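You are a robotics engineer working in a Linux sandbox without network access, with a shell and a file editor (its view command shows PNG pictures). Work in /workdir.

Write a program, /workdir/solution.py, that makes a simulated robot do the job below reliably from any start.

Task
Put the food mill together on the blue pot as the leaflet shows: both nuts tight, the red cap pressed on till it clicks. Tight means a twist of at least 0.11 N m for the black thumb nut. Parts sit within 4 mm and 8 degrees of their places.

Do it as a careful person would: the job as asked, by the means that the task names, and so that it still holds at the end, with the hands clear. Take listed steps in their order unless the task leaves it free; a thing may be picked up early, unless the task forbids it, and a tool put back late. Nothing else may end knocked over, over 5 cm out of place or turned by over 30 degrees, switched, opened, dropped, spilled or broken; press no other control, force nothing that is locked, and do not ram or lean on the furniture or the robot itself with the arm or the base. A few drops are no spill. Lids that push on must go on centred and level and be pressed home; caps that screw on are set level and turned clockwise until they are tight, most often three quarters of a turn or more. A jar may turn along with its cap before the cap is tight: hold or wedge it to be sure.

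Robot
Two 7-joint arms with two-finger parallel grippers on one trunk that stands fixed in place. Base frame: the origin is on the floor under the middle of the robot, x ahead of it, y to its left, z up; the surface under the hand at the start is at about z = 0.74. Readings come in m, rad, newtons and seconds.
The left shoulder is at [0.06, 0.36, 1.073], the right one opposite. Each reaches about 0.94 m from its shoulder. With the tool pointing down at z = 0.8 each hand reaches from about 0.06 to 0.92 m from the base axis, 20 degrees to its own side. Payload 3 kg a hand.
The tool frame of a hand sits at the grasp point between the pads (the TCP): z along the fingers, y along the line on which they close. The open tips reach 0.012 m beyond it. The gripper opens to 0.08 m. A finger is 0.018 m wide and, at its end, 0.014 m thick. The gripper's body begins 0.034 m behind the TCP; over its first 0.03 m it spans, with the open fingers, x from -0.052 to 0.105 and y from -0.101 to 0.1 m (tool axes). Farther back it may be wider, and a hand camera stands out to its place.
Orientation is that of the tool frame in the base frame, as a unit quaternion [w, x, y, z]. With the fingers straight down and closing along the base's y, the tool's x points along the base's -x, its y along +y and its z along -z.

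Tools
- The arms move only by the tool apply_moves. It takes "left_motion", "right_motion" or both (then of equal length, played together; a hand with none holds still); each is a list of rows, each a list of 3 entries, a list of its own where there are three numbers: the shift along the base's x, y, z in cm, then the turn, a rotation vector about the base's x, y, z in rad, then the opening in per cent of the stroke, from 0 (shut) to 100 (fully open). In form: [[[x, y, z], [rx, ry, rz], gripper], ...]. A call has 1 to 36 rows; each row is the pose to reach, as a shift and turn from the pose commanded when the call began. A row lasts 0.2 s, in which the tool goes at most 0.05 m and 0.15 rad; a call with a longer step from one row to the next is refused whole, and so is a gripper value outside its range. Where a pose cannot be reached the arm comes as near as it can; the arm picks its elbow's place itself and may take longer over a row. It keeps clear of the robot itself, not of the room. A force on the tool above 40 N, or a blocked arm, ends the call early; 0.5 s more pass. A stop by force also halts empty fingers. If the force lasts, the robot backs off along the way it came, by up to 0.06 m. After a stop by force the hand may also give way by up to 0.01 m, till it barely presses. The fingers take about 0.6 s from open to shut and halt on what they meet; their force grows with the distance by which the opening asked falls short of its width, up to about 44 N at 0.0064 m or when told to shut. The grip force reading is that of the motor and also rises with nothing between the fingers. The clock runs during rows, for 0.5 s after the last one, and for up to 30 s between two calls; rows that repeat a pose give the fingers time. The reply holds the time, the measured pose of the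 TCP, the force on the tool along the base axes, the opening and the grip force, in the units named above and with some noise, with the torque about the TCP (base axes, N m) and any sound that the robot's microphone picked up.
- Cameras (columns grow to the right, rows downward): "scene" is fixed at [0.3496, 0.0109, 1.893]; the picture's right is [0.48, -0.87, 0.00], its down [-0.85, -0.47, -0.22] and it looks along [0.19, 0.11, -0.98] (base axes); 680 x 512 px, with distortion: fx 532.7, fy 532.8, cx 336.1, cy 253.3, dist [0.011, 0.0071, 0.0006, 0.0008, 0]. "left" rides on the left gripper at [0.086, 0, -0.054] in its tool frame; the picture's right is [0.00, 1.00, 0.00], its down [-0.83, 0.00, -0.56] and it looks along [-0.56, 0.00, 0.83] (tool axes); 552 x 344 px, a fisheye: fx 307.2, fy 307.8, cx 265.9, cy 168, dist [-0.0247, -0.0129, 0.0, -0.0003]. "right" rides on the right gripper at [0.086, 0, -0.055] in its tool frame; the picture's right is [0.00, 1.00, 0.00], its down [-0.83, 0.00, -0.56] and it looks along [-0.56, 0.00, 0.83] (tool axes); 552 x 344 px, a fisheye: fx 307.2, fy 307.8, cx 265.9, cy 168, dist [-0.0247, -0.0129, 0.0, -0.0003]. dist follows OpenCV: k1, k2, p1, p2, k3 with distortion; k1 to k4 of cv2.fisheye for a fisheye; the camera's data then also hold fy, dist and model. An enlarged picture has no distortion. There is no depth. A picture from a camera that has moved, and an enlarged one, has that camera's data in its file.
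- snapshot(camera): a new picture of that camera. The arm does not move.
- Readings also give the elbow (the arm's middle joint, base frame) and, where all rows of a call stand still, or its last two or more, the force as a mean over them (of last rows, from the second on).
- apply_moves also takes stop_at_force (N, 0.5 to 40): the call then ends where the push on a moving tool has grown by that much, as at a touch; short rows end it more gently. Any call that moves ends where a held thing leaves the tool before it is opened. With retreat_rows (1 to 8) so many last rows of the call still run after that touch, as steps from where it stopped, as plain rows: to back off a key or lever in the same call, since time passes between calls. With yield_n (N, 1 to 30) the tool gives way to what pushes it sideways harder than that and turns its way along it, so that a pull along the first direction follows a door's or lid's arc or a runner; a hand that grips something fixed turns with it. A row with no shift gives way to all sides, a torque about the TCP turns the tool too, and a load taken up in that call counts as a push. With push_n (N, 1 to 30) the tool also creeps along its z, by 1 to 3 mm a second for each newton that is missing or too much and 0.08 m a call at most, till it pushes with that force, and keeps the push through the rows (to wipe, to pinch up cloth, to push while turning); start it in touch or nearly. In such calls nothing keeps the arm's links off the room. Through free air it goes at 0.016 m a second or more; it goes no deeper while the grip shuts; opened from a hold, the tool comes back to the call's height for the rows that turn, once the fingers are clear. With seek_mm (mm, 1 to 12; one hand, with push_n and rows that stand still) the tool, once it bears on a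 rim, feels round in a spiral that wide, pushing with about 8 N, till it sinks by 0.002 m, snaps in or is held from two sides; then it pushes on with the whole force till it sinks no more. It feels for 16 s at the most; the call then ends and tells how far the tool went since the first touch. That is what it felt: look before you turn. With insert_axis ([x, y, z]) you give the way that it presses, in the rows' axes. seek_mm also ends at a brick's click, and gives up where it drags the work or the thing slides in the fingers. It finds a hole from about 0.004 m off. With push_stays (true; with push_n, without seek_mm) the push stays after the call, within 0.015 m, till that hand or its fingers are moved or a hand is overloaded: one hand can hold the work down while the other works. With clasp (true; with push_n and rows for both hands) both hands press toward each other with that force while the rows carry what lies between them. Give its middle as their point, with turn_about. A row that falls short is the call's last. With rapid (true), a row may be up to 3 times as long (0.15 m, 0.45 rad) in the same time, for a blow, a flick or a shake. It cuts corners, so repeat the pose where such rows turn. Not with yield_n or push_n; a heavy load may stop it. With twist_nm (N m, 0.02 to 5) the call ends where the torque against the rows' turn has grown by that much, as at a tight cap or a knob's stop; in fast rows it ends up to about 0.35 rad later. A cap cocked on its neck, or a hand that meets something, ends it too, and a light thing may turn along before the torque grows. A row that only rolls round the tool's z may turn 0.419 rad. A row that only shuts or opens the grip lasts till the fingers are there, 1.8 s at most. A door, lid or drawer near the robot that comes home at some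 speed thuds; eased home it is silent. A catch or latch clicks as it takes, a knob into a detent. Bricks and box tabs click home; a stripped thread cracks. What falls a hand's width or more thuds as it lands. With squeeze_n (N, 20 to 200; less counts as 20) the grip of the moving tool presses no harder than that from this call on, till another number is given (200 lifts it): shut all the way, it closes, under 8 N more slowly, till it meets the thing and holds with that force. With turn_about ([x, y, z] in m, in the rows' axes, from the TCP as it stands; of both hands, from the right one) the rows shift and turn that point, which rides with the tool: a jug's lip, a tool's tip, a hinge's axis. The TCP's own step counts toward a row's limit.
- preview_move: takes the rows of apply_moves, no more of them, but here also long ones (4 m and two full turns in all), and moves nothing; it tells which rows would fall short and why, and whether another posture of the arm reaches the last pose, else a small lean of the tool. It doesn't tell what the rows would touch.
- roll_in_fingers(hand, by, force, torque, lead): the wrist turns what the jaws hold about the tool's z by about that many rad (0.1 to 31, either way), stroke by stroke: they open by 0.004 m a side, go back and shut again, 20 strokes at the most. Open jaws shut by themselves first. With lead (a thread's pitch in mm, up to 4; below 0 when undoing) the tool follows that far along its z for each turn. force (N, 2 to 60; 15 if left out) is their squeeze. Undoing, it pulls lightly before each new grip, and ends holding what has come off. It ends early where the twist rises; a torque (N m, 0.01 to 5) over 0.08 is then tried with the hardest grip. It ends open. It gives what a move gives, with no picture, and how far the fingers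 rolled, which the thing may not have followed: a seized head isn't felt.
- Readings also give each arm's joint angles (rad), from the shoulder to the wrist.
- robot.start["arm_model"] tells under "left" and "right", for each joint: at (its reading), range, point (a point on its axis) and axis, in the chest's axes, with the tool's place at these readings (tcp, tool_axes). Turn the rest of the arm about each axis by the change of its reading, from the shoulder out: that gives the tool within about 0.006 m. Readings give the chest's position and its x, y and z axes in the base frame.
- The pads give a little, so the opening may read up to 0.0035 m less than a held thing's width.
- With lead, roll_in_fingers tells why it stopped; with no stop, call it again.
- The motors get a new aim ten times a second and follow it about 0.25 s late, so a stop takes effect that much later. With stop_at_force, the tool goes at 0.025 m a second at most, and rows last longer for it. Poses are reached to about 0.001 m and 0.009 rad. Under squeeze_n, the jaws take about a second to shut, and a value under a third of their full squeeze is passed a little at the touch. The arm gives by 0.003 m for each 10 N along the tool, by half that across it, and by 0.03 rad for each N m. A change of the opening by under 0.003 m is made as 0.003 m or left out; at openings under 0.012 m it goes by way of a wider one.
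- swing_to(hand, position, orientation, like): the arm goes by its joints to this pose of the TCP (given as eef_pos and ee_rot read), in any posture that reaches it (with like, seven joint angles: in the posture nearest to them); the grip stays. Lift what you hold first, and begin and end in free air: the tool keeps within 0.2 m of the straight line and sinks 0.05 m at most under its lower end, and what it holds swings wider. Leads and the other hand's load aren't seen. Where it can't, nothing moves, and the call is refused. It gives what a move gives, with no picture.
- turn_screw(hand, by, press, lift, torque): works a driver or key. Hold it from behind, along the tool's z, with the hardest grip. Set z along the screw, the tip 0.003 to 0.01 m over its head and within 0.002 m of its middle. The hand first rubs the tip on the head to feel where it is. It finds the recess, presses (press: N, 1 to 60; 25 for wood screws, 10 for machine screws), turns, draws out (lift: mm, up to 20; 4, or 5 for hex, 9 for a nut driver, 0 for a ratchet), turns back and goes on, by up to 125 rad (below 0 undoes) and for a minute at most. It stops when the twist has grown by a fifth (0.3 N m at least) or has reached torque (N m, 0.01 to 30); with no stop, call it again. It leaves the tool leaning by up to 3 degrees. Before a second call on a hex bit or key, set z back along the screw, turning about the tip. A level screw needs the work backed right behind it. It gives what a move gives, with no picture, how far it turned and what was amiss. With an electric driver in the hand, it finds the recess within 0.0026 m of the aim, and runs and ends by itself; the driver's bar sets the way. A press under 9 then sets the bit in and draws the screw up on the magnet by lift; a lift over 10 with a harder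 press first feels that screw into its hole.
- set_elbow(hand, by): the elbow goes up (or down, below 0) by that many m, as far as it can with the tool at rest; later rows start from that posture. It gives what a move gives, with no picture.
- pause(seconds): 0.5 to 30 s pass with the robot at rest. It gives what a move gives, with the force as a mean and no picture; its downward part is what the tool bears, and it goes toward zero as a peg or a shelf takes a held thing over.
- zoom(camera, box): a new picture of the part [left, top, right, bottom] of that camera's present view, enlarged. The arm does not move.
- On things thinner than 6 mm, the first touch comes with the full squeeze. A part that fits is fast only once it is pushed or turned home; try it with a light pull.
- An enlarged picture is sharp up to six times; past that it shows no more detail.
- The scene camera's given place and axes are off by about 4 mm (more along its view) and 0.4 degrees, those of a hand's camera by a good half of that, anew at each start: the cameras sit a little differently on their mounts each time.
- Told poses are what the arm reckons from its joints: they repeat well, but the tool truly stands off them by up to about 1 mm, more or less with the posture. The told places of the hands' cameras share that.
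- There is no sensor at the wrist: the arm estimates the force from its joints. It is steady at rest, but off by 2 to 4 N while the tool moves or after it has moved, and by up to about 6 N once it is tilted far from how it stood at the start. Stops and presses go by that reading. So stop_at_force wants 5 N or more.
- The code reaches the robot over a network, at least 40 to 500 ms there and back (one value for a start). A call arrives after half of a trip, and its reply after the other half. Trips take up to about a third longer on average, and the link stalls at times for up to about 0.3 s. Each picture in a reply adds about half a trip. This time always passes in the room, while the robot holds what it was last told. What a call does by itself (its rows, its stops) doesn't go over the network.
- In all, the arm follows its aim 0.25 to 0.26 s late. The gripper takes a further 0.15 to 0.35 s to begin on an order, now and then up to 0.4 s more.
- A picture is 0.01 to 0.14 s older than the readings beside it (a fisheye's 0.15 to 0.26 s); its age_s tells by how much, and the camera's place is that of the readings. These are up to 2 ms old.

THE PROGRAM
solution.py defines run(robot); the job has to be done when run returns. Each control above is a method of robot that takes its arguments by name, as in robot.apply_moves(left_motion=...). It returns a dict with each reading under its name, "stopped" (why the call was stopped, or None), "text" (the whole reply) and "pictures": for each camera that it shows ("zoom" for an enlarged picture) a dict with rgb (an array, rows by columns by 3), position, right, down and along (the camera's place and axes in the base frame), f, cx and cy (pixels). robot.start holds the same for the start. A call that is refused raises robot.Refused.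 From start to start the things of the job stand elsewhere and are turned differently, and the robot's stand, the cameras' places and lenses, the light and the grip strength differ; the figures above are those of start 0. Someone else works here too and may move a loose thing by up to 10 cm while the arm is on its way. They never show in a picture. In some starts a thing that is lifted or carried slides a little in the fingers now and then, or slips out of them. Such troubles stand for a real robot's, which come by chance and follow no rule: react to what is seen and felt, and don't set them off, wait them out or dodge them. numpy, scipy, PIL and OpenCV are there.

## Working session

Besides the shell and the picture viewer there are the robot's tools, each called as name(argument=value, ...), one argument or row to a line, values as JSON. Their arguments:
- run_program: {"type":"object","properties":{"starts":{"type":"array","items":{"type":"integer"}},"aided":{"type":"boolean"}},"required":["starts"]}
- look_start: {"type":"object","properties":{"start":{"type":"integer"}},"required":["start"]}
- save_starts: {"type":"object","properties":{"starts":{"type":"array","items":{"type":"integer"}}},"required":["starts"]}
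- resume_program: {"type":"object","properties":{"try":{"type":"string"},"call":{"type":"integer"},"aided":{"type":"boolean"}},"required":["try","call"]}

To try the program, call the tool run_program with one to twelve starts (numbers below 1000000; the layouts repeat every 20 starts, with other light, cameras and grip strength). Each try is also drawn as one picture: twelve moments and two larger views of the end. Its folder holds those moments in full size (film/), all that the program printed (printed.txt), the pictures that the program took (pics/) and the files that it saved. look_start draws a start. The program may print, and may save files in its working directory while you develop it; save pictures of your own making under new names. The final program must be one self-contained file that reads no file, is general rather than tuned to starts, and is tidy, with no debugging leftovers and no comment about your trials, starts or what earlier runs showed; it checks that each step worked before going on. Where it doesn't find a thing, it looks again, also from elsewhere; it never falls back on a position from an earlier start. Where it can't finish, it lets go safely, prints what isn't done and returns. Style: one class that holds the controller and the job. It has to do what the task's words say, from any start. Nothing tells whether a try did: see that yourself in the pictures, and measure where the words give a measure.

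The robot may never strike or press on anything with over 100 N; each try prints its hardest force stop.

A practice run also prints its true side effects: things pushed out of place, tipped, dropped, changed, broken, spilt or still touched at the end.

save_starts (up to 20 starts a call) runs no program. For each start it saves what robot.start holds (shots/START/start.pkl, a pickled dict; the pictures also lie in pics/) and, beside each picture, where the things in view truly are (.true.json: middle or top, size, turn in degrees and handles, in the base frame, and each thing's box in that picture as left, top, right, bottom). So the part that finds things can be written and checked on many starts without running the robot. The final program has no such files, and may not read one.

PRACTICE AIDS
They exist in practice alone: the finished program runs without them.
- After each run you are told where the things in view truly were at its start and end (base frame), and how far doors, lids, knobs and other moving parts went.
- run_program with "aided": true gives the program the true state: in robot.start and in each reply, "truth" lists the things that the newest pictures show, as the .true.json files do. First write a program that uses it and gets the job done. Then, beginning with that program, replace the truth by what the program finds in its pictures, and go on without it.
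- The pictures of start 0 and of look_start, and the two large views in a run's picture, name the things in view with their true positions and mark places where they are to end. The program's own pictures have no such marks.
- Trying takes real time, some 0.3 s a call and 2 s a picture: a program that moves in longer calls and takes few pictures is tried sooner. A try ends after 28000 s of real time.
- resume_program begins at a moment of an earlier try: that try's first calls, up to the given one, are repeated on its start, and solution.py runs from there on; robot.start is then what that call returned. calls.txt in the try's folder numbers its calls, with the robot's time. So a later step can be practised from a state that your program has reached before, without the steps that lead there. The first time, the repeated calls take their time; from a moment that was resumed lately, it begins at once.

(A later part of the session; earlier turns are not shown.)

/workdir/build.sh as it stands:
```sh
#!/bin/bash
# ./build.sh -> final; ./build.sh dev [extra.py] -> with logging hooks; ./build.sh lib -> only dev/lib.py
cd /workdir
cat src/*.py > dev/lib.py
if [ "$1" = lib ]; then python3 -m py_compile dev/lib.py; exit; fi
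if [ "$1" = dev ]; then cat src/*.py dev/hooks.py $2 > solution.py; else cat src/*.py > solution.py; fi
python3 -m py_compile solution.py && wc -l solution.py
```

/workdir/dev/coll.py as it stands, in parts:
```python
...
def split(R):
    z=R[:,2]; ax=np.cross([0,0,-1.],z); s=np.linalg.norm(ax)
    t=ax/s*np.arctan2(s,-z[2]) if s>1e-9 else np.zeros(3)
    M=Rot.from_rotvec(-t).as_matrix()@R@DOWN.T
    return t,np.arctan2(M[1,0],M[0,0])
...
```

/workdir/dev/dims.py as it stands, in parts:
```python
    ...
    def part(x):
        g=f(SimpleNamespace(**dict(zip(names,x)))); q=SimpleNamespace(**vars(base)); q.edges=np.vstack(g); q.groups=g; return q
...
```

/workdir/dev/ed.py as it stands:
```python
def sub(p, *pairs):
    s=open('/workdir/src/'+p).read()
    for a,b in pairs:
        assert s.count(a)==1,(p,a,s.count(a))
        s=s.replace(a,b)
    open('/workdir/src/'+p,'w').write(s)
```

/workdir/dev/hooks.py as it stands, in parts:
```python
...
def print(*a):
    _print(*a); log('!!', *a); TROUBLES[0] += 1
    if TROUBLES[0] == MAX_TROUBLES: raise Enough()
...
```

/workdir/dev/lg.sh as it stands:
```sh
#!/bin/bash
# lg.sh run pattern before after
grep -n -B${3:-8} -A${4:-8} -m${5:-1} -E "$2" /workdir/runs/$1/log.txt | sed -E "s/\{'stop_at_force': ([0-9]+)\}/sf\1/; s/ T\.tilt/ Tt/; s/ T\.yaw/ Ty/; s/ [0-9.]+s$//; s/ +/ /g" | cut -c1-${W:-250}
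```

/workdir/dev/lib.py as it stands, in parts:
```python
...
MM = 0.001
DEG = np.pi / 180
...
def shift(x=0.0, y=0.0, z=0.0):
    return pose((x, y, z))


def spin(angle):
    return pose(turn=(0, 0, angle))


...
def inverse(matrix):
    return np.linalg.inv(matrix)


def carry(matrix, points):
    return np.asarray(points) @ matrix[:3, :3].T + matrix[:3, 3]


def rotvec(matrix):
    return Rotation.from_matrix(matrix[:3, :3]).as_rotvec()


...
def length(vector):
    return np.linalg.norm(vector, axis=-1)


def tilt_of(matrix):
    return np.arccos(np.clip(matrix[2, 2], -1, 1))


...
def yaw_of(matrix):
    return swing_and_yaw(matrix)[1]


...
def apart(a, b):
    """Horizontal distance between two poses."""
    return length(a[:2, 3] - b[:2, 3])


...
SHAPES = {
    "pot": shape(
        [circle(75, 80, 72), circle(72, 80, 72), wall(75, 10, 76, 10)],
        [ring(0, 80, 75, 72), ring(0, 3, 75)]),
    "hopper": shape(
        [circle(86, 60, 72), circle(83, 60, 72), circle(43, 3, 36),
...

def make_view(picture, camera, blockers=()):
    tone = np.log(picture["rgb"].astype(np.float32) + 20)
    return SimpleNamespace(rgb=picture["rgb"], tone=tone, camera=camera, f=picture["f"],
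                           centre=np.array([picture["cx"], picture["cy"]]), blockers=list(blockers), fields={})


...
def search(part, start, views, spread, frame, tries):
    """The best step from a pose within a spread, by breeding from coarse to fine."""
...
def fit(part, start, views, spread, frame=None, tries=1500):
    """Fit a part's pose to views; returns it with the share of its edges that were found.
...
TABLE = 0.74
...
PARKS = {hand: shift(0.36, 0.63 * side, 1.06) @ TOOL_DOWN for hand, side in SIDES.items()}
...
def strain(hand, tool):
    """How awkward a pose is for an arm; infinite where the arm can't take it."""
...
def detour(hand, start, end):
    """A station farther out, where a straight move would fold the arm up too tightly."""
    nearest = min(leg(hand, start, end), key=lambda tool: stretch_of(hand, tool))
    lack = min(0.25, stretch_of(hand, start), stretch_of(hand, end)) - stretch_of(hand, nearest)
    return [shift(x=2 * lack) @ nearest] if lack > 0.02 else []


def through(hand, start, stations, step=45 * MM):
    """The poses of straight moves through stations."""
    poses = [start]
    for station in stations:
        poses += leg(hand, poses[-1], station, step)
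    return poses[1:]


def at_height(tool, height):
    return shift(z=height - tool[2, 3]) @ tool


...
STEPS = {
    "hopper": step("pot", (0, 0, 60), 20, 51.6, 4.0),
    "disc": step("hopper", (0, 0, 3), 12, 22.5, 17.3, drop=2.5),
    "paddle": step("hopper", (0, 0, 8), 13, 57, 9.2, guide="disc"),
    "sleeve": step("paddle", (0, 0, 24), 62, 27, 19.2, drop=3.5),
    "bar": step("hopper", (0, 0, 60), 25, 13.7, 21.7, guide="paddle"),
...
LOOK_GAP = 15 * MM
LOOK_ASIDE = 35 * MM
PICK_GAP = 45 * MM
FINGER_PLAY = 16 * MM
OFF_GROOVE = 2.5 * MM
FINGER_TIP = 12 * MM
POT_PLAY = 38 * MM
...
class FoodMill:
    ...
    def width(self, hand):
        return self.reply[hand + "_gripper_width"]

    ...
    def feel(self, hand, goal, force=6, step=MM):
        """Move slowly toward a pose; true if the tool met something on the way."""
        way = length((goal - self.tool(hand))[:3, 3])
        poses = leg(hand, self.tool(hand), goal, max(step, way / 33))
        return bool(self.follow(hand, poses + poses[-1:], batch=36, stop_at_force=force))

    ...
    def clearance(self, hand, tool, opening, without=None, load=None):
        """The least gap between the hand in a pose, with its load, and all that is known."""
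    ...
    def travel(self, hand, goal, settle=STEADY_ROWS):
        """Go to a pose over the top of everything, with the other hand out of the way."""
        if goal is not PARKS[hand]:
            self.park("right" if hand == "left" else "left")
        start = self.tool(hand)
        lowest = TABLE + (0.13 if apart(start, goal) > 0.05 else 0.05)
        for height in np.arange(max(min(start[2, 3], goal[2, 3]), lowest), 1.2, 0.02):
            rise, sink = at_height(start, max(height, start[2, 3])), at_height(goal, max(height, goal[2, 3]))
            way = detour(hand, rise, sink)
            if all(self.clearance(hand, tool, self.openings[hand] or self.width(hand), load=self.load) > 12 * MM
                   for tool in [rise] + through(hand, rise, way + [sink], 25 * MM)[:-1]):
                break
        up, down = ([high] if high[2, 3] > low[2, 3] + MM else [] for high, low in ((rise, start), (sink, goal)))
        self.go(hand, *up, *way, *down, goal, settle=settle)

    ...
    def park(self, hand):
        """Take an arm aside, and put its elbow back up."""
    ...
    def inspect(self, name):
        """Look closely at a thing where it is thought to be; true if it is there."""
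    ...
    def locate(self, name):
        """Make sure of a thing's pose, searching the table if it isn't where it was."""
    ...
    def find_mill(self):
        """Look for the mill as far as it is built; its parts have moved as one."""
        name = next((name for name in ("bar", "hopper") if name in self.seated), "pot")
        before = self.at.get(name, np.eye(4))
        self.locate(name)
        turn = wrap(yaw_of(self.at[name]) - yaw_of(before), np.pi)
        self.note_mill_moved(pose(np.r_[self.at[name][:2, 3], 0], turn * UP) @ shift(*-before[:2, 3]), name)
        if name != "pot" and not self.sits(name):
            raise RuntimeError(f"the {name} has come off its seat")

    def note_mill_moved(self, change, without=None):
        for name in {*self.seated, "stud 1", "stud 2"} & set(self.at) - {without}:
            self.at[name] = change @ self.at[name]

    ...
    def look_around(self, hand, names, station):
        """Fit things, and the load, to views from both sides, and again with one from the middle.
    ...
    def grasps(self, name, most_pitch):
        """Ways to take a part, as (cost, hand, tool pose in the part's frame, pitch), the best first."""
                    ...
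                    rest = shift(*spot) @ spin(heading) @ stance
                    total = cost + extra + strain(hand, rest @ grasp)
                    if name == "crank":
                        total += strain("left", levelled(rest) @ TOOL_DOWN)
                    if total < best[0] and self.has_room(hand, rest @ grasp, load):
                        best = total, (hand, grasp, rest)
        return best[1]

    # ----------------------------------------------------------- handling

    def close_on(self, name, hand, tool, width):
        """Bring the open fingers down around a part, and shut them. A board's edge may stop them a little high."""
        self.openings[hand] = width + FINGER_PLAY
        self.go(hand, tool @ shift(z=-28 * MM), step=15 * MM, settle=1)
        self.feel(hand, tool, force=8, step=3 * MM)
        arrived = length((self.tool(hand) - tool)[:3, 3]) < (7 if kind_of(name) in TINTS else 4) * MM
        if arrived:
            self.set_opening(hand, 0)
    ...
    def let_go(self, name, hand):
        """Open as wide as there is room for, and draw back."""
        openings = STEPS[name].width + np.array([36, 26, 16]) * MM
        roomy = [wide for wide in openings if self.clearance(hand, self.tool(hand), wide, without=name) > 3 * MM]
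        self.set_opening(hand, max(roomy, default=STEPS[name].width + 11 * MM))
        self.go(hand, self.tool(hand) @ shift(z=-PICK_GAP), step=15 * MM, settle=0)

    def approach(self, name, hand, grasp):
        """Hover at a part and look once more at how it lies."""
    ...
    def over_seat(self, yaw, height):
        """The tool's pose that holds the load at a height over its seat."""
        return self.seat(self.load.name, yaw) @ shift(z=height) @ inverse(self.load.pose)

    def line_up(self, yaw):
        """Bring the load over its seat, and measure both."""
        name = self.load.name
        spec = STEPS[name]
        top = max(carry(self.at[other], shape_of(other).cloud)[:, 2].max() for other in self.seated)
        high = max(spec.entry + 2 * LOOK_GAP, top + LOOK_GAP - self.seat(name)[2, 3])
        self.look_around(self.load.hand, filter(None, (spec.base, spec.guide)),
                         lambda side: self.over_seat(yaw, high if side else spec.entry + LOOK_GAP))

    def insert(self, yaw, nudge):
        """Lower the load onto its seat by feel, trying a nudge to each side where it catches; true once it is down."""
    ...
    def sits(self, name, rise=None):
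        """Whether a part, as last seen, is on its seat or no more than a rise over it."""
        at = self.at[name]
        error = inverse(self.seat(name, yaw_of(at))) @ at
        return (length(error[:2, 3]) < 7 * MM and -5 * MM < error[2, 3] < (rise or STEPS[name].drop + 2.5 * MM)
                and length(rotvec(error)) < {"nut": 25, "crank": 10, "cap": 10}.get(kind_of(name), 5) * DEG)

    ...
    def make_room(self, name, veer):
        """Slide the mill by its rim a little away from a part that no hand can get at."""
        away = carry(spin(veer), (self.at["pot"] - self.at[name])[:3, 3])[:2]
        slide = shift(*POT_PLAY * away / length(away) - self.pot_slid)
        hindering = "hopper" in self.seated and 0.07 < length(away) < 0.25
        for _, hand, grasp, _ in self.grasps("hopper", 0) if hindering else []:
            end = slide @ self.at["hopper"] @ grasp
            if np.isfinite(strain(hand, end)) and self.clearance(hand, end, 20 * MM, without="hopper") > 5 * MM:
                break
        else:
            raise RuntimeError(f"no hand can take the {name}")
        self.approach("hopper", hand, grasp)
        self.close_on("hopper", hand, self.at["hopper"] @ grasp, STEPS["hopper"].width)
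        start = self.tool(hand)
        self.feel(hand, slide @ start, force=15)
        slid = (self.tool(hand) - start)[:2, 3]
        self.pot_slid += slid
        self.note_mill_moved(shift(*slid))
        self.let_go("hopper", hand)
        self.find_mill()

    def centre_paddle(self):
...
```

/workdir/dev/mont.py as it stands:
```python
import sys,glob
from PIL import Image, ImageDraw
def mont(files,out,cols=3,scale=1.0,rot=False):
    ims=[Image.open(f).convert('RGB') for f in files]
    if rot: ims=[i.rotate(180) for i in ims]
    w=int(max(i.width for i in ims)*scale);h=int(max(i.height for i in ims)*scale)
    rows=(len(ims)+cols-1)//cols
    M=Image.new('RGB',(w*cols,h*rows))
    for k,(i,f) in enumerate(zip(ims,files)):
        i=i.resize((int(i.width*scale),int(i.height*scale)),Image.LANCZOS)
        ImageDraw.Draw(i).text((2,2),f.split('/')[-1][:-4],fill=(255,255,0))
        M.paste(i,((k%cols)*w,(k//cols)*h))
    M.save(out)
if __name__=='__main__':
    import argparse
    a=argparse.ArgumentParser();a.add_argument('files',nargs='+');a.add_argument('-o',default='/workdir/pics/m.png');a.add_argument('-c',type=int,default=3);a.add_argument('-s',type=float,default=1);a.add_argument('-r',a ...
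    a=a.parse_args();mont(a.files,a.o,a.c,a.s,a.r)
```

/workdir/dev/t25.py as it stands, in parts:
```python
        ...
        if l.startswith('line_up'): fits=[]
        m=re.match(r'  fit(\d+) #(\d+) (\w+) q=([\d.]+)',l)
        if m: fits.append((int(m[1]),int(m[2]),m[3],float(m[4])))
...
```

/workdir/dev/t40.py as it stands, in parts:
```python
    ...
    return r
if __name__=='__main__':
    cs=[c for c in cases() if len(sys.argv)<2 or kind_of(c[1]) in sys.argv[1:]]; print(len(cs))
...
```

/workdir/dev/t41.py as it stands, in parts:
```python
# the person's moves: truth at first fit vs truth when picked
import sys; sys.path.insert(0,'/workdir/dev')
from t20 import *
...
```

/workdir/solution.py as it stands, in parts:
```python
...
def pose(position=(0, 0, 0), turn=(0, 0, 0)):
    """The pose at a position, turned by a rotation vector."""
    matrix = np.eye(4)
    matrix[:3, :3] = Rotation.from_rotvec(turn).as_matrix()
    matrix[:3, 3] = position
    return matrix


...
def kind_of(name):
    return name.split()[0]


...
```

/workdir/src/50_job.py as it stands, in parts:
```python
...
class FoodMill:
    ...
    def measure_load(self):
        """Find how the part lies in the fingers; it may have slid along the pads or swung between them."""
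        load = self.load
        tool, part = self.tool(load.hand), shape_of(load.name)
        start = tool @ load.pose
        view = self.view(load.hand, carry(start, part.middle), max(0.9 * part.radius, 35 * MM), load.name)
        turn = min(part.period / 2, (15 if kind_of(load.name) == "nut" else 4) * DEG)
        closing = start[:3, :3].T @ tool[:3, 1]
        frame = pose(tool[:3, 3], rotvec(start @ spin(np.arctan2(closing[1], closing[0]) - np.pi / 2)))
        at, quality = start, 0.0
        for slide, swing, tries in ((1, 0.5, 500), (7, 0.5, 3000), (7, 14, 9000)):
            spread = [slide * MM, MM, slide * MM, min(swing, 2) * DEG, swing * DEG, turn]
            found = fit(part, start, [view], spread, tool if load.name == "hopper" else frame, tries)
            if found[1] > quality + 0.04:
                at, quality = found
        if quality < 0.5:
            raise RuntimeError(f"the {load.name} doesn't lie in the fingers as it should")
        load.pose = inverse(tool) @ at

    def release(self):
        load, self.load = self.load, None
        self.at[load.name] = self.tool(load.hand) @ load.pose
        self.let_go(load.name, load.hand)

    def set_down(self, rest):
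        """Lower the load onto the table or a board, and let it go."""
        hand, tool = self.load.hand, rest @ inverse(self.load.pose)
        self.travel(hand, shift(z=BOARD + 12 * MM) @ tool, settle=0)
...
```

```bash
cd /workdir && cp -r src old/src_033 && python3 - <<'E'
import sys; sys.path.insert(0,'dev')
from ed import sub
sub('45_steps.py',("PICK_GAP = 45 * MM\n","PICK_GAP = 45 * MM\nSAG = 25 * MM\n"))
sub('50_job.py',
('''        """Go to a pose over the top of everything, with the other hand out of the way."""
        if goal is not PARKS[hand]:
            self.park("right" if hand == "left" else "left")
        start = self.tool(hand)
        lowest = TABLE + (0.13 if apart(start, goal) > 0.05 else 0.05)
        for height in np.arange(max(min(start[2, 3], goal[2, 3]), lowest), 1.2, 0.02):
            rise, sink = at_height(start, max(height, start[2, 3])), at_height(goal, max(height, goal[2, 3]))
            way = detour(hand, rise, sink)
            if all(self.clearance(hand, tool, self.openings[hand] or self.width(hand), load=self.load) > 12 * MM
                   for tool in [rise] + through(hand, rise, way + [sink], 25 * MM)[:-1]):
                break
''','''        """Go to a pose over the top of everything, with the other hand out of the way and room for a load to sag."""
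        if goal is not PARKS[hand]:
            self.park("right" if hand == "left" else "left")
        start, opening = self.tool(hand), self.openings[hand] or self.width(hand)
        lowest = TABLE + (0.13 if apart(start, goal) > 0.05 else 0.05)
        sagged = shift(z=-SAG if self.load and apart(start, goal) > 0.08 else 0)
        for height in np.arange(max(min(start[2, 3], goal[2, 3]), lowest), 1.2, 0.02):
            rise, sink = at_height(start, max(height, start[2, 3])), at_height(goal, max(height, goal[2, 3]))
            way = detour(hand, rise, sink)
            if all(self.clearance(hand, sagged @ tool, opening, load=self.load) > 12 * MM
                   for tool in [rise] + through(hand, rise, way + [sink], 25 * MM)[:-1]):
                break
'''),
('''        self.look_around(self.load.hand, filter(None, (spec.base, spec.guide)),
                         lambda side: self.over_seat(yaw, high if side else spec.entry + LOOK_GAP))
''','''        heights = {1: high + SAG, -1: high, 0: spec.entry + LOOK_GAP}
        self.look_around(self.load.hand, filter(None, (spec.base, spec.guide)),
                         lambda side: self.over_seat(yaw, heights[side]))
'''),
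('''        name = next((name for name in ("bar", "hopper") if name in self.seated), "pot")
        before = self.at.get(name, np.eye(4))
        self.locate(name)
''','''        name = next((name for name in ("bar", "hopper") if name in self.seated), "pot")
        before = self.at.get(name, np.eye(4))
        covered = name == "pot" and "hopper" in self.at and apart(self.at["hopper"], before) < 0.06
        if covered and self.inspect("hopper"):
            return
        self.locate(name)
'''),
('''        if name != "pot" and not self.sits(name):
            raise RuntimeError(f"the {name} has come off its seat")
''','''        if name != "pot":
            if not self.sits(name):
                raise RuntimeError(f"the {name} has come off its seat")
            self.at[name] = at_height(self.at[name], before[2, 3])
'''),
('''        """Slide the mill by its rim a little away from a part that no hand can get at."""
        away = carry(spin(veer), (self.at["pot"] - self.at[name])[:3, 3])[:2]
        slide = shift(*POT_PLAY * away / length(away) - self.pot_slid)
        hindering = "hopper" in self.seated and 0.07 < length(away) < 0.25
        for _, hand, grasp, _ in self.grasps("hopper", 0) if hindering else []:
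            end = slide @ self.at["hopper"] @ grasp
            if np.isfinite(strain(hand, end)) and self.clearance(hand, end, 20 * MM, without="hopper") > 5 * MM:
                break
        else:
            raise RuntimeError(f"no hand can take the {name}")
        self.approach("hopper", hand, grasp)
        self.close_on("hopper", hand, self.at["hopper"] @ grasp, STEPS["hopper"].width)
        start = self.tool(hand)
        self.feel(hand, slide @ start, force=15)
        slid = (self.tool(hand) - start)[:2, 3]
        self.pot_slid += slid
        self.note_mill_moved(shift(*slid))
        self.let_go("hopper", hand)
        self.find_mill()
''','''        """Slide the mill by its rim a little away from a part that no hand can get at."""
        away = carry(spin(veer), (self.at["pot"] - self.at[name])[:3, 3])[:2]
        slide = POT_PLAY * away / length(away) - self.pot_slid
        plan = "hopper" in self.seated and 0.07 < length(away) < 0.25 and self.plan_slide(slide)
        if not plan:
            raise RuntimeError(f"no hand can take the {name}")
        hand, grasp = plan
        self.approach("hopper", hand, grasp)
        self.close_on("hopper", hand, self.at["hopper"] @ grasp, STEPS["hopper"].width)
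        start = self.tool(hand)
        self.feel(hand, shift(*slide) @ start, force=15)
        felt = (self.tool(hand) - start)[:2, 3]
        self.pot_slid += felt
        self.note_mill_moved(shift(*felt))
        expected = self.at["pot"]
        self.let_go("hopper", hand)
        self.find_mill()
        self.pot_slid += (self.at["pot"] - expected)[:2, 3]
'''),
('''    # ----------------------------------------------------------- handling
''','''    def plan_slide(self, slide):
        """The hand and grasp on the hopper's rim, if any, for a slide of the mill; held at its side, it swivels."""
        best = np.inf, None
        for cost, hand, grasp, _ in self.grasps("hopper", 0):
            tool = self.at["hopper"] @ grasp
            x, y = (tool - self.at["hopper"])[:2, 3]
            cost += 3 * abs(np.sin(np.arctan2(y, x) - np.arctan2(slide[1], slide[0])))
            end = shift(*slide) @ tool
            if (cost < best[0] and np.isfinite(strain(hand, end))
                    and self.clearance(hand, end, 20 * MM, without="hopper") > 5 * MM):
                best = cost, (hand, grasp)
        return best[1]

    # ----------------------------------------------------------- handling
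'''),
)
E
./build.sh lib
W=220 dev/lg.sh 033_start96 "bear on" 32 2 | grep -E "bar|nut|!!" | tail -22
cat > dev/t50.py <<'E'
# evaluate in-hand staging for a kind on saved fits
import sys,pickle,glob,re; sys.path.insert(0,'/workdir/dev')
from lib import *
np.set_printoptions(precision=1,suppress=True,linewidth=200)
def load(p):
    d=pickle.load(open(p,'rb'))
    d['V']=[]
    for v in d['views']:
        rgb=cv2.imdecode(v['jpg'],1)
        d['V'].append(make_view(dict(rgb=rgb,f=v['f'],cx=v['centre'][0],cy=v['centre'][1]),v['camera'],v['blockers']))
    return d
def inhand(kind,pat):
    for p in sorted(glob.glob(f'/workdir/runs/{pat}/fit*_{kind}.pkl')):
        d=pickle.load(open(p,'rb'))
        if d['tries']==500: yield p
if __name__=='__main__':
    kind=sys.argv[1]; part=SHAPES[kind]
    for p in [p for pat in sys.argv[2:] for p in inhand(kind,pat)]:
        d=load(p); n=int(re.search(r'fit(\d+)',p).group(1))
        old=[pickle.load(open(p.replace(f'fit{n:03d}',f'fit{n+i:03d}'),'rb')) for i in range(3)]
        at,q=d['start'],0
        for o in old:
            if o['q']>q+0.04: at,q=o['at'],o['q']
        sp=np.array(d['spread']); sp[3]=0.5*DEG; sp[4]=4*DEG
        a2,q2=fit(part,d['start'],d['V'],sp,d['frame'],1000)
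        q1=q2
        for o in old[1:]:
            if o['q']>q2+0.04: a2,q2=o['at'],o['q']
        F=d['frame']
        rel=lambda a:(F[:3,:3].T@(a-d['start'])[:3,3]*1000, round((F[:3,:3].T@rotvec(a@inverse(d['start'])))[1]/DEG,1))
        print(p.split('runs/')[1][:22],' '.join(f"{o['q']:.2f}" for o in old),'old',*rel(at),f'| {q1:.2f} new',*rel(a2),flush=True)
E
python3 dev/t50.py crank '030_*' '033_*'
```

```text
030_start60/fit113_cra 0.81 0.80 0.62 old [-0.1 -0.9  0.1] -0.0 | 0.81 new [-0.3 -0.8  0.2] 0.9
030_start60/fit117_cra 0.78 0.71 0.73 old [-0.1 -0.   0.1] -0.2 | 0.78 new [-0.2 -0.  -0. ] 1.1
030_start61/fit151_cra 0.74 0.60 0.66 old [0.4 0.1 0.6] 0.1 | 0.75 new [-0.1  0.   0.4] 1.9
030_start61/fit155_cra 0.89 0.89 0.58 old [-0.2  0.  -0.2] -0.2 | 0.64 new [-0.2  0.  -0.2] -0.2
030_start62/fit127_cra 0.79 0.83 0.68 old [ 0.5  0.2 -0.6] 0.3 | 0.86 new [-0.7  0.2 -0.1] 3.0
030_start62/fit131_cra 0.84 0.73 0.83 old [ 0.3  0.1 -0.7] 0.3 | 0.97 new [-1.2  0.   0.3] 3.2
030_start63/fit112_cra 0.70 0.74 0.48 old [-0.6  0.   1.2] -0.1 | 0.69 new [-0.6  0.   1.2] -0.1
030_start63/fit116_cra 0.80 0.79 0.56 old [ 0.1 -0.  -0.1] 0.1 | 0.69 new [ 0.1 -0.  -0.1] 0.1
030_start65/fit113_cra 0.64 0.63 0.63 old [ 0.2 -0.2 -0.2] 0.1 | 0.82 new [-0.4 -0.   0.1] 1.1
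030_start65/fit117_cra 0.79 0.70 0.76 old [-0.2  0.2  0.1] 0.1 | 0.59 new [-0.8  0.1  0.4] 1.3
030_start66/fit162_cra 0.93 0.87 0.65 old [-0.3  0.5 -0.3] -0.1 | 0.82 new [ 0.1  0.6 -0.6] -0.2
030_start66/fit166_cra 0.80 0.83 0.74 old [ 0.1 -0.2  0. ] -0.2 | 0.84 new [-0.3 -0.   0.1] 1.6
030_start67/fit127_cra 0.65 0.63 0.61 old [ 0.4 -0.5  0.4] 0.2 | 0.79 new [-0.4 -0.6  0.6] 2.5
030_start67/fit131_cra 0.65 0.68 0.77 old [-0.8  0.1  0.3] 1.5 | 0.63 new [-0.8  0.1  0.3] 1.5
030_start70/fit108_cra 0.84 0.74 0.85 old [-0.1 -0.3  0.2] 0.1 | 0.76 new [-0.6 -0.3  0.4] 1.7
030_start70/fit112_cra 0.87 0.83 0.81 old [-0.1  0.   0.3] 0.2 | 0.77 new [ 0.4 -0.2 -0.3] -0.1
030_start72/fit110_cra 0.85 0.88 0.55 old [ 0.1 -0.  -0.2] 0.1 | 0.74 new [ 0.3  0.4 -0.4] 0.1
030_start72/fit114_cra 0.86 0.91 0.71 old [-0.2  0.2  0.2] -0.0 | 0.83 new [-0.2  0.2  0.2] -0.0
030_start74/fit108_cra 0.72 0.86 0.73 old [ 2.6  0.  -1.7] 0.1 | 0.87 new [-0.3  0.2  0. ] 1.6
030_start74/fit112_cra 0.83 0.77 0.70 old [-0.3 -0.   0.1] 0.0 | 0.70 new [-0.8 -0.1  0.5] 0.2
030_start77/fit130_cra 0.81 0.69 0.63 old [ 0.4 -0.3  0.1] -0.1 | 0.67 new [-0.3 -0.2  0.2] 2.6
030_start77/fit134_cra 0.82 0.74 0.61 old [ 0.1 -0.  -0. ] 0.0 | 0.75 new [-0.4 -0.   0. ] 2.1
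033_start80/fit147_cra 0.89 0.80 0.80 old [0.  0.5 0.6] -0.4 | 0.77 new [-0.3  0.5  0.7] 1.3
033_start80/fit151_cra 0.91 0.90 0.69 old [-0.2 -0.1  0.1] -0.1 | 0.81 new [-0.4 -0.1  0.3] -0.1
033_start82/fit147_cra 0.75 0.90 0.56 old [ 0.1 -0.3 -0.1] 0.0 | 0.90 new [-0.3 -0.3  0.1] 1.2
033_start82/fit151_cra 0.90 0.96 0.79 old [-0.2 -0.   0.2] -0.1 | 0.72 new [-0.2 -0.   0.2] -0.1
033_start84/fit125_cra 0.93 0.95 0.83 old [ 0. -0. -0.] -0.1 | 0.89 new [-0.  -0.   0.1] -0.1
033_start84/fit129_cra 0.94 0.95 0.65 old [-0.   0.   0.1] -0.1 | 0.80 new [-0.  0.  0.] -0.0
033_start87/fit162_cra 0.53 0.47 0.73 old [-1.3  0.  -0.6] 8.7 | 0.74 new [-0.8  0.1 -0.3] 4.8
033_start87/fit166_cra 0.80 0.81 0.52 old [-0.  0.  0.] -0.1 | 0.63 new [-0.1  0.   0.1] -0.0
033_start88/fit161_cra 0.83 0.79 0.86 old [ 0.2  0.1 -0.3] 0.0 | 0.86 new [-0.2  0.1 -0.1] 1.2
033_start88/fit165_cra 0.87 0.76 0.75 old [-0.  0.  0.] -0.0 | 0.88 new [-0.4  0.   0.2] 1.3
033_start89/fit167_cra 0.79 0.68 0.87 old [ 1.1  0.6 -1.3] -1.2 | 0.88 new [-0.7  0.4  0.1] 1.1
033_start89/fit171_cra 0.66 0.82 0.70 old [-1.1 -0.1  1.2] 0.3 | 0.79 new [-1.1 -0.2  1. ] 2.1
033_start89/fit179_cra 0.82 0.78 0.62 old [0.  0.  0.1] 0.2 | 0.88 new [-0.6  0.   0.3] 2.1
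033_start89/fit183_cra 0.90 0.86 0.64 old [-0.1  0.   0.2] 0.2 | 0.80 new [-0.4  0.   0.2] 0.1
033_start90/fit155_cra 0.81 0.76 0.71 old [-0.1  0.2  0.4] -0.2 | 0.82 new [-0.2  0.2  0.1] 1.9
033_start90/fit159_cra 0.81 0.84 0.80 old [ 0.2 -0.2 -0.4] -0.0 | 0.83 new [-0.3 -0.  -0.1] 1.9
033_start96/fit141_cra 0.84 0.85 0.78 old [ 0.4 -0.3 -0.1] 0.1 | 0.78 new [ 2.6 -0.1 -1.4] -0.0
033_start96/fit145_cra 0.67 0.79 0.82 old [ 2.8  0.1 -2. ] 0.2 | 0.97 new [-1.3  0.2  0.4] 4.0
033_start96/fit149_cra 0.75 0.73 0.75 old [ 0.1 -0.  -0.1] 0.1 | 0.82 new [-0.9 -0.   0.4] 3.5
033_start96/fit153_cra 0.80 0.66 0.77 old [0.2 0.  0.2] 0.1 | 0.77 new [-0.9  0.   0.4] 3.1
033_start96/fit161_cra 0.63 0.62 0.70 old [ 0.4  0.5 -1. ] 4.9 | 0.66 new [-0.7  0.7  0.1] 4.4
033_start96/fit165_cra 0.70 0.62 0.56 old [-0.   0.4 -0. ] 0.3 | 0.81 new [-0.3  0.  -0.1] 1.1
```

```bash
cd /workdir && cat > dev/t51.py <<'E'
from t50 import *
kind=sys.argv[1]; part=SHAPES[kind]
for p in [p for pat in sys.argv[2:] for p in inhand(kind,pat)]:
    d=load(p); F=d['frame']; out=''
    rel=lambda a:(F[:3,:3].T@(a-d['start'])[:3,3]*1000, round((F[:3,:3].T@rotvec(a@inverse(d['start'])))[1]/DEG,1))
    for slide,swing,tries in ((1,4,2500),(7,4,5000)):
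        sp=np.array([slide*MM,MM,slide*MM,0.5*DEG,swing*DEG,4*DEG])
        a,q=fit(part,d['start'],d['V'],sp,F,tries)
        out+=' | %.2f %s %s'%(q,*rel(a))
    print(p.split('runs/')[1][:18],out,flush=True)
E
cd dev && (python3 t51.py crank '030_*' > /tmp/a.txt & python3 t51.py crank '033_*' > /tmp/b.txt; wait; cat /tmp/a.txt /tmp/b.txt)
```

```text
030_start60/fit113  | 0.85 [-0.3 -0.8  0.2] 0.8 | 0.79 [-0.6 -0.8  0.5] 0.6
030_start60/fit117  | 0.81 [-0.3 -0.   0. ] 1.2 | 0.74 [ 0.1 -0.  -0.3] 1.0
030_start61/fit151  | 0.68 [-0.2  0.   0.4] 2.3 | 0.71 [-0.   0.   0.2] 2.5
030_start61/fit155  | 0.70 [-0.5 -0.  -0.2] 1.9 | 0.69 [-0.7 -0.  -0.1] 1.9
030_start62/fit127  | 0.93 [-1.   0.2 -0. ] 3.4 | 0.93 [-1.   0.2 -0. ] 3.4
030_start62/fit131  | 0.98 [-1.1  0.   0. ] 3.0 | 0.80 [ 0.5 -0.2 -1. ] 3.3
030_start63/fit112  | 0.78 [-0.1  0.   0.8] -0.3 | 0.79 [-0.6  0.   1.3] -0.6
030_start63/fit116  | 0.70 [-0.8 -0.  -0.2] 3.4 | 0.74 [-0.3 -0.  -0.4] 3.2
030_start65/fit113  | 0.84 [-0.5 -0.   0.1] 1.2 | 0.76 [-0.5 -0.   0.1] 1.3
030_start65/fit117  | 0.71 [-0.4 -0.1  0.2] 0.9 | 0.75 [-0.8  0.2  0.4] 1.4
030_start66/fit162  | 0.83 [-0.6  0.5 -0.2] 1.7 | 0.83 [-0.6  0.5 -0.2] 1.7
030_start66/fit166  | 0.86 [-0.3 -0.   0.1] 1.7 | 0.85 [-0.4 -0.   0.2] 1.7
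030_start67/fit127  | 0.74 [-0.4 -0.3  0.9] 1.0 | 0.64 [-0.9 -0.3  1.3] 0.7
030_start67/fit131  | 0.62 [-0.4  0.   0.2] 1.0 | 0.77 [-0.1  0.3 -0.2] 1.6
030_start70/fit108  | 0.71 [-0.4 -0.3  0.3] 1.5 | 0.70 [-0.5 -0.4  0.2] 2.1
030_start70/fit112  | 0.74 [-0.2 -0.3 -0.1] 1.8 | 0.69 [ 0.5 -0.2 -0.8] 2.3
030_start72/fit110  | 0.94 [0.  0.2 0. ] -0.4 | 0.70 [ 0.7 -0.  -1. ] 2.2
030_start72/fit114  | 0.95 [0.1 0.2 0.1] -0.7 | 0.88 [ 0.1  0.2 -0.2] -1.0
030_start74/fit108  | 0.89 [-0.3  0.2  0. ] 1.6 | 0.74 [ 0.8 -0.  -1.2] 2.8
030_start74/fit112  | 0.65 [-0.5  0.   0. ] 1.2 | 0.73 [-2.4  0.1  1.3] 1.7
030_start77/fit130  | 0.76 [ 0.  -0.3  0.2] 1.8 | 0.62 [ 1.  -0.4 -0.9] 2.9
030_start77/fit134  | 0.71 [-0.4 -0.  -0.1] 2.4 | 0.74 [-0.3  0.  -0. ] 2.0
033_start80/fit147  | 0.85 [-0.2  0.4  0.6] 1.6 | 0.76 [-0.4  0.4  0.6] 2.2
033_start80/fit151  | 0.90 [-0.1 -0.1  0.1] -0.2 | 0.77 [-0.7 -0.1  0.3] 2.4
033_start82/fit147  | 0.76 [-0.4 -0.3  0.1] 1.4 | 0.79 [-0.4 -0.3  0.1] 1.4
033_start82/fit151  | 0.88 [-0.4 -0.   0.2] 1.2 | 0.79 [-0.5  0.   0.2] 1.5
033_start84/fit125  | 0.80 [-0.3 -0.   0. ] 1.6 | 0.83 [-0.8 -0.1  0.6] 1.0
033_start84/fit129  | 0.83 [-0.3 -0.   0.1] 1.6 | 0.61 [ 0.8 -0.2 -1. ] 2.3
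033_start87/fit162  | 0.72 [-0.8  0.1 -0.3] 4.7 | 0.81 [ 1.  -0.1 -1.9] 4.7
033_start87/fit166  | 0.73 [-0.3  0.   0. ] 0.6 | 0.54 [ 0.9  0.2 -0.9] 2.4
033_start88/fit161  | 0.88 [-0.2  0.1 -0.1] 1.2 | 0.82 [ 0.   0.1 -0.4] 1.8
033_start88/fit165  | 0.86 [-0.4  0.   0.2] 1.4 | 0.83 [-0.4 -0.   0.1] 1.8
033_start89/fit167  | 0.76 [-0.6  0.5 -0. ] 1.3 | 0.82 [-0.7  0.4  0.1] 1.3
033_start89/fit171  | 0.72 [-0.5 -0.4  0.3] 2.6 | 0.69 [-0.9 -0.1  0.5] 2.7
033_start89/fit179  | 0.84 [-0.6  0.   0.3] 2.1 | 0.85 [-0.7  0.   0.3] 2.2
033_start89/fit183  | 0.81 [-0.6 -0.   0.1] 2.0 | 0.83 [-0.7 -0.   0.1] 2.0
033_start90/fit155  | 0.84 [-0.2  0.2  0.2] 1.5 | 0.69 [-0.2  0.2 -0.2] 2.8
033_start90/fit159  | 0.84 [-0.3 -0.  -0.1] 1.9 | 0.73 [ 0.7 -0.2 -1.5] 3.8
033_start96/fit141  | 0.72 [-0.2 -0.4  0.1] 1.4 | 0.78 [-0.2 -0.2  0.1] 1.7
033_start96/fit145  | 0.87 [-1.  -0.   0.1] 4.1 | 0.92 [-0.4  0.  -0.2] 2.9
033_start96/fit149  | 0.86 [-0.8 -0.   0.3] 3.4 | 0.89 [-1.7 -0.1  0.9] 3.5
033_start96/fit153  | 0.77 [-1.   0.   0.4] 3.4 | 0.87 [-4.2  0.1  2.3] 4.2
033_start96/fit161  | 0.72 [-0.7  0.8  0.1] 4.4 | 0.73 [ 2.   0.5 -1.9] 3.6
033_start96/fit165  | 0.76 [-0.4  0.3 -0.1] 1.5 | 0.61 [-0.5  0.  -0.2] 2.6
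```

```bash
cd /workdir && cat > dev/t52.py <<'E'
from t50 import *
kind=sys.argv[1]; part=SHAPES[kind]
res=[]
for p in [p for pat in sys.argv[2:] for p in inhand(kind,pat)][::2]:
    d=load(p); F=d['frame']
    ref,_=fit(part,d['start'],d['V'],np.array([MM,MM,MM,.5*DEG,4*DEG,4*DEG]),F,2500)
    for pert in ((0,0,0),(0,0,2),(0,0,4),(3,0,0),(-3,0,0)):
        start=shift(*F[:3,:3]@np.array(pert)*MM)@d['start']; r=[]
        for slide,swing,tries in ((1,.5,500),(7,.5,3000),(1,4,2000),(7,4,4000),(7,14,9000)):
            sp=np.array([slide*MM,MM,slide*MM,min(swing,2)*DEG if swing!=4 else .5*DEG,swing*DEG,4*DEG])
            a,q=fit(part,start,d['V'],sp,F,tries)
            r.append((q,F[:3,:3].T@(a-ref)[:3,3]*1000,length((a-start)[:3,3])*1000))
        res.append((p,pert,r))
pickle.dump(res,open('/tmp/r_%s.pkl'%sys.argv[2][:3],'wb'))
E
cd dev && (timeout 560 python3 t52.py crank '030_*' & timeout 560 python3 t52.py crank '033_*'; wait); cat > t53.py <<'E'
import pickle,numpy as np
R=pickle.load(open('/tmp/r_030.pkl','rb'))+pickle.load(open('/tmp/r_033.pkl','rb'))
for name,st in (('old',(0,1,4)),('new',(2,3,4)),('mix',(2,1,4)),('all',(0,2,1,3,4))):
  for m,k in ((.04,0),(.08,0),(.12,0),(.04,.02),(.04,.03)):
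    out=''
    for pert in ((0,0,0),(0,0,2),(0,0,4),(3,0,0),(-3,0,0)):
        e=[]
        for p,pe,r in R:
            if pe!=pert: continue
            q=-9
            for i in st:
                s=r[i][0]-k*r[i][2]
                if s>q+m: q,err=s,r[i][1]
            e.append(np.hypot(*err[:2]))
        e=np.array(e); out+=f' | {np.median(e):.1f} {(e>1.0).sum():2d} {(e>1.7).sum():2d}'
    print(name,m,k,out,len(e))
E
python3 t53.py
```

```text
old 0.04 0  | 0.4  2  1 | 0.3  3  3 | 1.1 11 10 | 1.7 14 11 | 1.2 14  6 22
old 0.08 0  | 0.4  2  2 | 0.3  2  2 | 1.4 12 10 | 2.1 15 12 | 1.1 13  5 22
old 0.12 0  | 0.5  2  1 | 0.3  2  2 | 1.0 10  8 | 2.3 17 14 | 1.4 17  5 22
old 0.04 0.02  | 0.4  2  1 | 0.3  2  2 | 0.7  8  7 | 2.1 15 12 | 1.1 13  2 22
old 0.04 0.03  | 0.4  2  1 | 0.3  2  2 | 0.5  6  4 | 2.2 16 13 | 1.1 13  2 22
new 0.04 0  | 0.1  0  0 | 0.6  5  2 | 0.1  3  2 | 1.4 13 10 | 0.4  4  2 22
new 0.08 0  | 0.1  0  0 | 0.6  3  1 | 0.2  3  2 | 1.8 15 12 | 0.5  8  7 22
new 0.12 0  | 0.0  0  0 | 0.6  2  0 | 0.2  2  2 | 1.9 16 14 | 1.8 13 12 22
new 0.04 0.02  | 0.1  0  0 | 0.6  2  0 | 0.2  3  2 | 1.6 14 11 | 0.4  7  5 22
new 0.04 0.03  | 0.1  0  0 | 0.6  2  0 | 0.2  3  2 | 1.8 16 13 | 0.4  7  4 22
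mix 0.04 0  | 0.1  1  0 | 0.6  4  3 | 0.7  9  8 | 1.4 14 10 | 1.2 11  9 22
mix 0.08 0  | 0.1  1  0 | 0.6  2  1 | 0.6  9  7 | 1.6 15 11 | 1.5 12 10 22
mix 0.12 0  | 0.1  0  0 | 0.6  2  0 | 0.6  8  7 | 1.8 16 12 | 1.8 13 12 22
mix 0.04 0.02  | 0.1  1  0 | 0.6  2  0 | 0.4  5  4 | 1.8 16 12 | 1.3 12 10 22
mix 0.04 0.03  | 0.1  1  0 | 0.6  2  0 | 0.4  3  3 | 1.8 16 12 | 1.3 12 10 22
all 0.04 0  | 0.2  1  0 | 0.4  3  2 | 0.2  5  5 | 1.2 12 10 | 0.6 10  3 22
all 0.08 0  | 0.2  0  0 | 0.3  1  1 | 0.6  9  7 | 2.0 14 12 | 1.2 13  6 22
all 0.12 0  | 0.4  0  0 | 0.3  1  1 | 0.5  9  8 | 2.3 17 15 | 1.5 17  6 22
all 0.04 0.02  | 0.2  0  0 | 0.3  1  0 | 0.3  3  3 | 2.1 15 13 | 0.8 11  2 22
all 0.04 0.03  | 0.2  0  0 | 0.3  0  0 | 0.3  3  2 | 2.2 16 14 | 1.0 11  2 22
```

```bash
cd /workdir && grep -nE "#(50|52|236|238|296|298) (hopper|paddle)|!!" runs/033_start93/log.txt | cut -c1-220 | head -40
```

```text
1:!! TEST rooms {'nut 1', 'paddle'} drop crank
15:  fit6 #52 hopper q=0.27 at [687.1 237.7 848.7] moved [ 0.7 -2.3 -1.9] tilt 2.4 yaw 74.0 err [ 19.9 -29.9  14.1] T.tilt 22 T.yaw -85.0 0.1s
16:  fit7 #52 hopper q=0.32 at [691.3 237.  846.8] moved [ 4.9 -3.  -3.8] tilt 2.8 yaw 73.5 err [ 24.  -30.8  12.3] T.tilt 22 T.yaw -85.0 0.2s
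17:  fit8 #52 hopper q=0.36 at [671.8 263.6 855. ] moved [-14.6  23.6   4.4] tilt 10.6 yaw 86.5 err [ 6.6 -9.3 19.8] T.tilt 22 T.yaw -85.0 0.3s
18:!! hopper: the hopper doesn't lie in the fingers as it should
104:  fit48 #238 paddle q=0.18 at [656.7 182.8 896.2] moved [ 0.5  0.2 -0.3] tilt 0.3 yaw 70.5 err [-5.6 -5.3 18.2] T.tilt 13 T.yaw 89.0 0.1s
105:  fit49 #238 paddle q=0.32 at [660.6 186.4 889.8] moved [ 4.5  3.9 -6.7] tilt 0.3 yaw 74.3 err [-1.5 -1.7 11.8] T.tilt 13 T.yaw 89.0 0.2s
106:  fit50 #238 paddle q=0.36 at [668.2 194.  892.2] moved [12.  11.5 -4.3] tilt 14.4 yaw 70.4 err [-1.3 -1.6 12.8] T.tilt 13 T.yaw 89.0 0.3s
107:!! paddle: the paddle doesn't lie in the fingers as it should
129:  fit59 #298 paddle q=0.18 at [667.2 217.9 896.5] moved [1.  0.1 0.2] tilt 0.1 yaw 71.5 err [ 10.3 -31.1  -4.5] T.tilt 88 T.yaw 101.0 0.1s
130:  fit60 #298 paddle q=0.19 at [668.7 212.5 891.3] moved [ 2.5 -5.2 -5. ] tilt 0.1 yaw 75.6 err [ 11.8 -36.4  -9.7] T.tilt 88 T.yaw 101.0 0.2s
131:  fit61 #298 paddle q=0.22 at [671.  207.4 890.6] moved [  4.7 -10.4  -5.8] tilt 13.7 yaw 77.0 err [ 10.6 -32.  -11.6] T.tilt 88 T.yaw 101.0 0.3s
132:!! paddle: the paddle doesn't lie in the fingers as it should
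149:!! paddle: the paddle is nowhere to be seen
162:!! paddle: the paddle is nowhere to be seen
176:!! paddle: the paddle is nowhere to be seen
190:!! paddle: the paddle is nowhere to be seen
204:!! paddle: the paddle is nowhere to be seen
218:!! paddle: the paddle is nowhere to be seen
219:!! FAILED paddle
220:!! end t=1466.0 calls=768 cpu=183 real=1363
```

```bash
cd /workdir && cat > dev/t54.py <<'E'
from t50 import *
import time
for f,kind in (('fit006_hopper','hopper'),('fit048_paddle','paddle'),('fit059_paddle','paddle')):
    d=load(f'/workdir/runs/033_start93/{f}.pkl'); part=SHAPES[kind]; F=d['frame']; T=d['truth'][0]
    ims=[]
    for slide,rock,swing,turn,tries in ((22,3,30,4,20000),(22,3,30,25,20000),(22,3,30,25,40000),(18,6,28,25,30000)):
        t=time.time()
        a,q=fit(part,d['start'],d['V'],np.array([slide*MM,MM,slide*MM,rock*DEG,swing*DEG,turn*DEG]),F,tries)
        print(f,slide,rock,swing,turn,tries,f'q {q:.2f} tilt {tilt_of(a)/DEG:.1f} yaw {yaw_of(a)/DEG:.0f} err',(carry(a,part.middle)-T['centre'])*1000,T['tilt'],T['yaw'],f'{time.time()-t:.1f}')
E
cd dev && python3 t54.py; cd ..; python3 dev/mont.py runs/033_start93/fit008_hopper.jpg runs/033_start93/fit050_paddle.jpg runs/033_start93/fit061_paddle.jpg -c 3 -s 0.7
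```

```text
fit006_hopper 22 3 30 4 20000 q 0.45 tilt 17.1 yaw 91 err [ 5.1 11.2 -3.1] 22 -85.0 0.5
fit006_hopper 22 3 30 25 20000 q 0.48 tilt 12.9 yaw 59 err [ 22.1 -55.5  22. ] 22 -85.0 0.4
fit006_hopper 22 3 30 25 40000 q 0.56 tilt 16.3 yaw 106 err [  4.8 -10.    4. ] 22 -85.0 0.5
fit006_hopper 18 6 28 25 30000 q 0.77 tilt 21.0 yaw 93 err [-0.8  4.9  0.7] 22 -85.0 0.5
fit048_paddle 22 3 30 4 20000 q 0.72 tilt 11.2 yaw 78 err [0.7 0.2 0.3] 13 89.0 0.4
fit048_paddle 22 3 30 25 20000 q 0.92 tilt 12.6 yaw 88 err [ 0.2 -0.2 -0.8] 13 89.0 0.4
fit048_paddle 22 3 30 25 40000 q 0.94 tilt 12.6 yaw 88 err [ 0.2 -0.2 -0.8] 13 89.0 0.5
fit048_paddle 18 6 28 25 30000 q 0.83 tilt 12.8 yaw 88 err [ 0.4  0.  -0.1] 13 89.0 0.5
fit059_paddle 22 3 30 4 20000 q 0.30 tilt 29.2 yaw 75 err [ 12.5 -37.9 -24.7] 88 101.0 0.4
fit059_paddle 22 3 30 25 20000 q 0.20 tilt 12.3 yaw 98 err [ 15.2 -52.3 -26.5] 88 101.0 0.4
fit059_paddle 22 3 30 25 40000 q 0.22 tilt 8.0 yaw 99 err [ 14.1 -48.8 -26.4] 88 101.0 0.5
fit059_paddle 18 6 28 25 30000 q 0.29 tilt 16.9 yaw 97 err [ 13.  -44.5 -21.2] 88 101.0 0.5
```

View /workdir/pics/m.png

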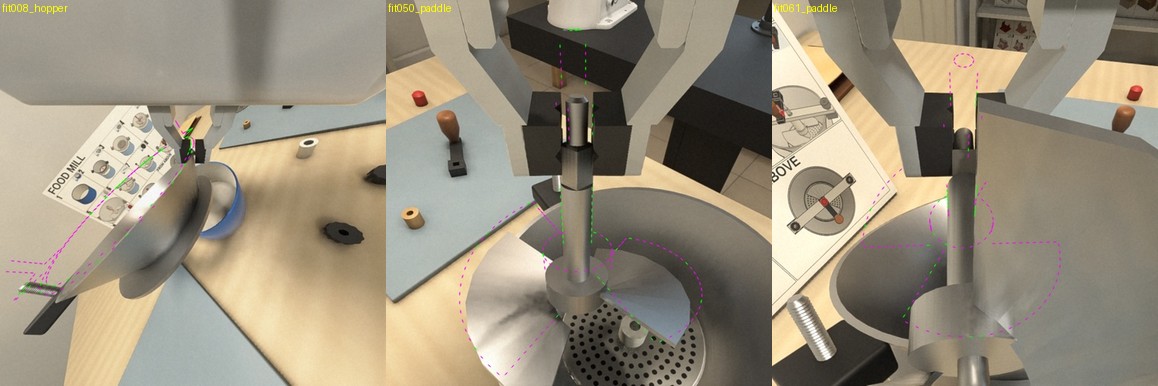

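```bash
cd /workdir && python3 - <<'E'
import sys; sys.path.insert(0,'dev')
from ed import sub
sub('50_job.py',
('''        turn = min(part.period / 2, (15 if kind_of(load.name) == "nut" else 4) * DEG)
        closing = start[:3, :3].T @ tool[:3, 1]
        frame = pose(tool[:3, 3], rotvec(start @ spin(np.arctan2(closing[1], closing[0]) - np.pi / 2)))
        at, quality = start, 0.0
        for slide, swing, tries in ((1, 0.5, 500), (7, 0.5, 3000), (7, 14, 9000)):
            spread = [slide * MM, MM, slide * MM, min(swing, 2) * DEG, swing * DEG, turn]
            found = fit(part, start, [view], spread, tool if load.name == "hopper" else frame, tries)
            if found[1] > quality + 0.04:
                at, quality = found
        if quality < 0.5:
            raise RuntimeError(f"the {load.name} doesn't lie in the fingers as it should")
        load.pose = inverse(tool) @ at
''','''        closing = start[:3, :3].T @ tool[:3, 1]
        frame = pose(tool[:3, 3], rotvec(start @ spin(np.arctan2(closing[1], closing[0]) - np.pi / 2)))

        def within(slide, rock, swing, turn, tries):
            spread = [slide * MM, MM, slide * MM, rock * DEG, swing * DEG, min(turn * DEG, part.period / 2)]
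            return fit(part, start, [view], spread, tool if load.name == "hopper" else frame, tries)

        droop, turn = 4 if load.name == "crank" else 0.5, 15 if kind_of(load.name) == "nut" else 4
        at, quality = within(1, 0.5, droop, turn, 1500)
        for wider in (within(7, 0.5, droop, turn, 3500), within(7, 2, 14, turn, 9000)):
            if wider[1] > quality + 0.04:
                at, quality = wider
        firm = quality >= 0.5
        if not firm:
            at, quality = within(20, 6, 28, 25, 30000)
        if firm or quality > 0.6:
            load.pose = inverse(tool) @ at
        if not firm:
            raise RuntimeError(f"the {load.name} doesn't lie in the fingers as it should")
'''))
E
./build.sh dev; awk 'length>120' solution.py | head -3 | cut -c1-80
```

```text
1613 solution.py
    def __init__(s, r): s.r = r; s.n = 0; s.truth = r.start.get('truth', []); s.
            extra = [x for x in r['text'].split('\n') if not x.startswith(('left
                h = s.h = kw.get('hand') or ('left' if 'left_motion' in kw else 
```

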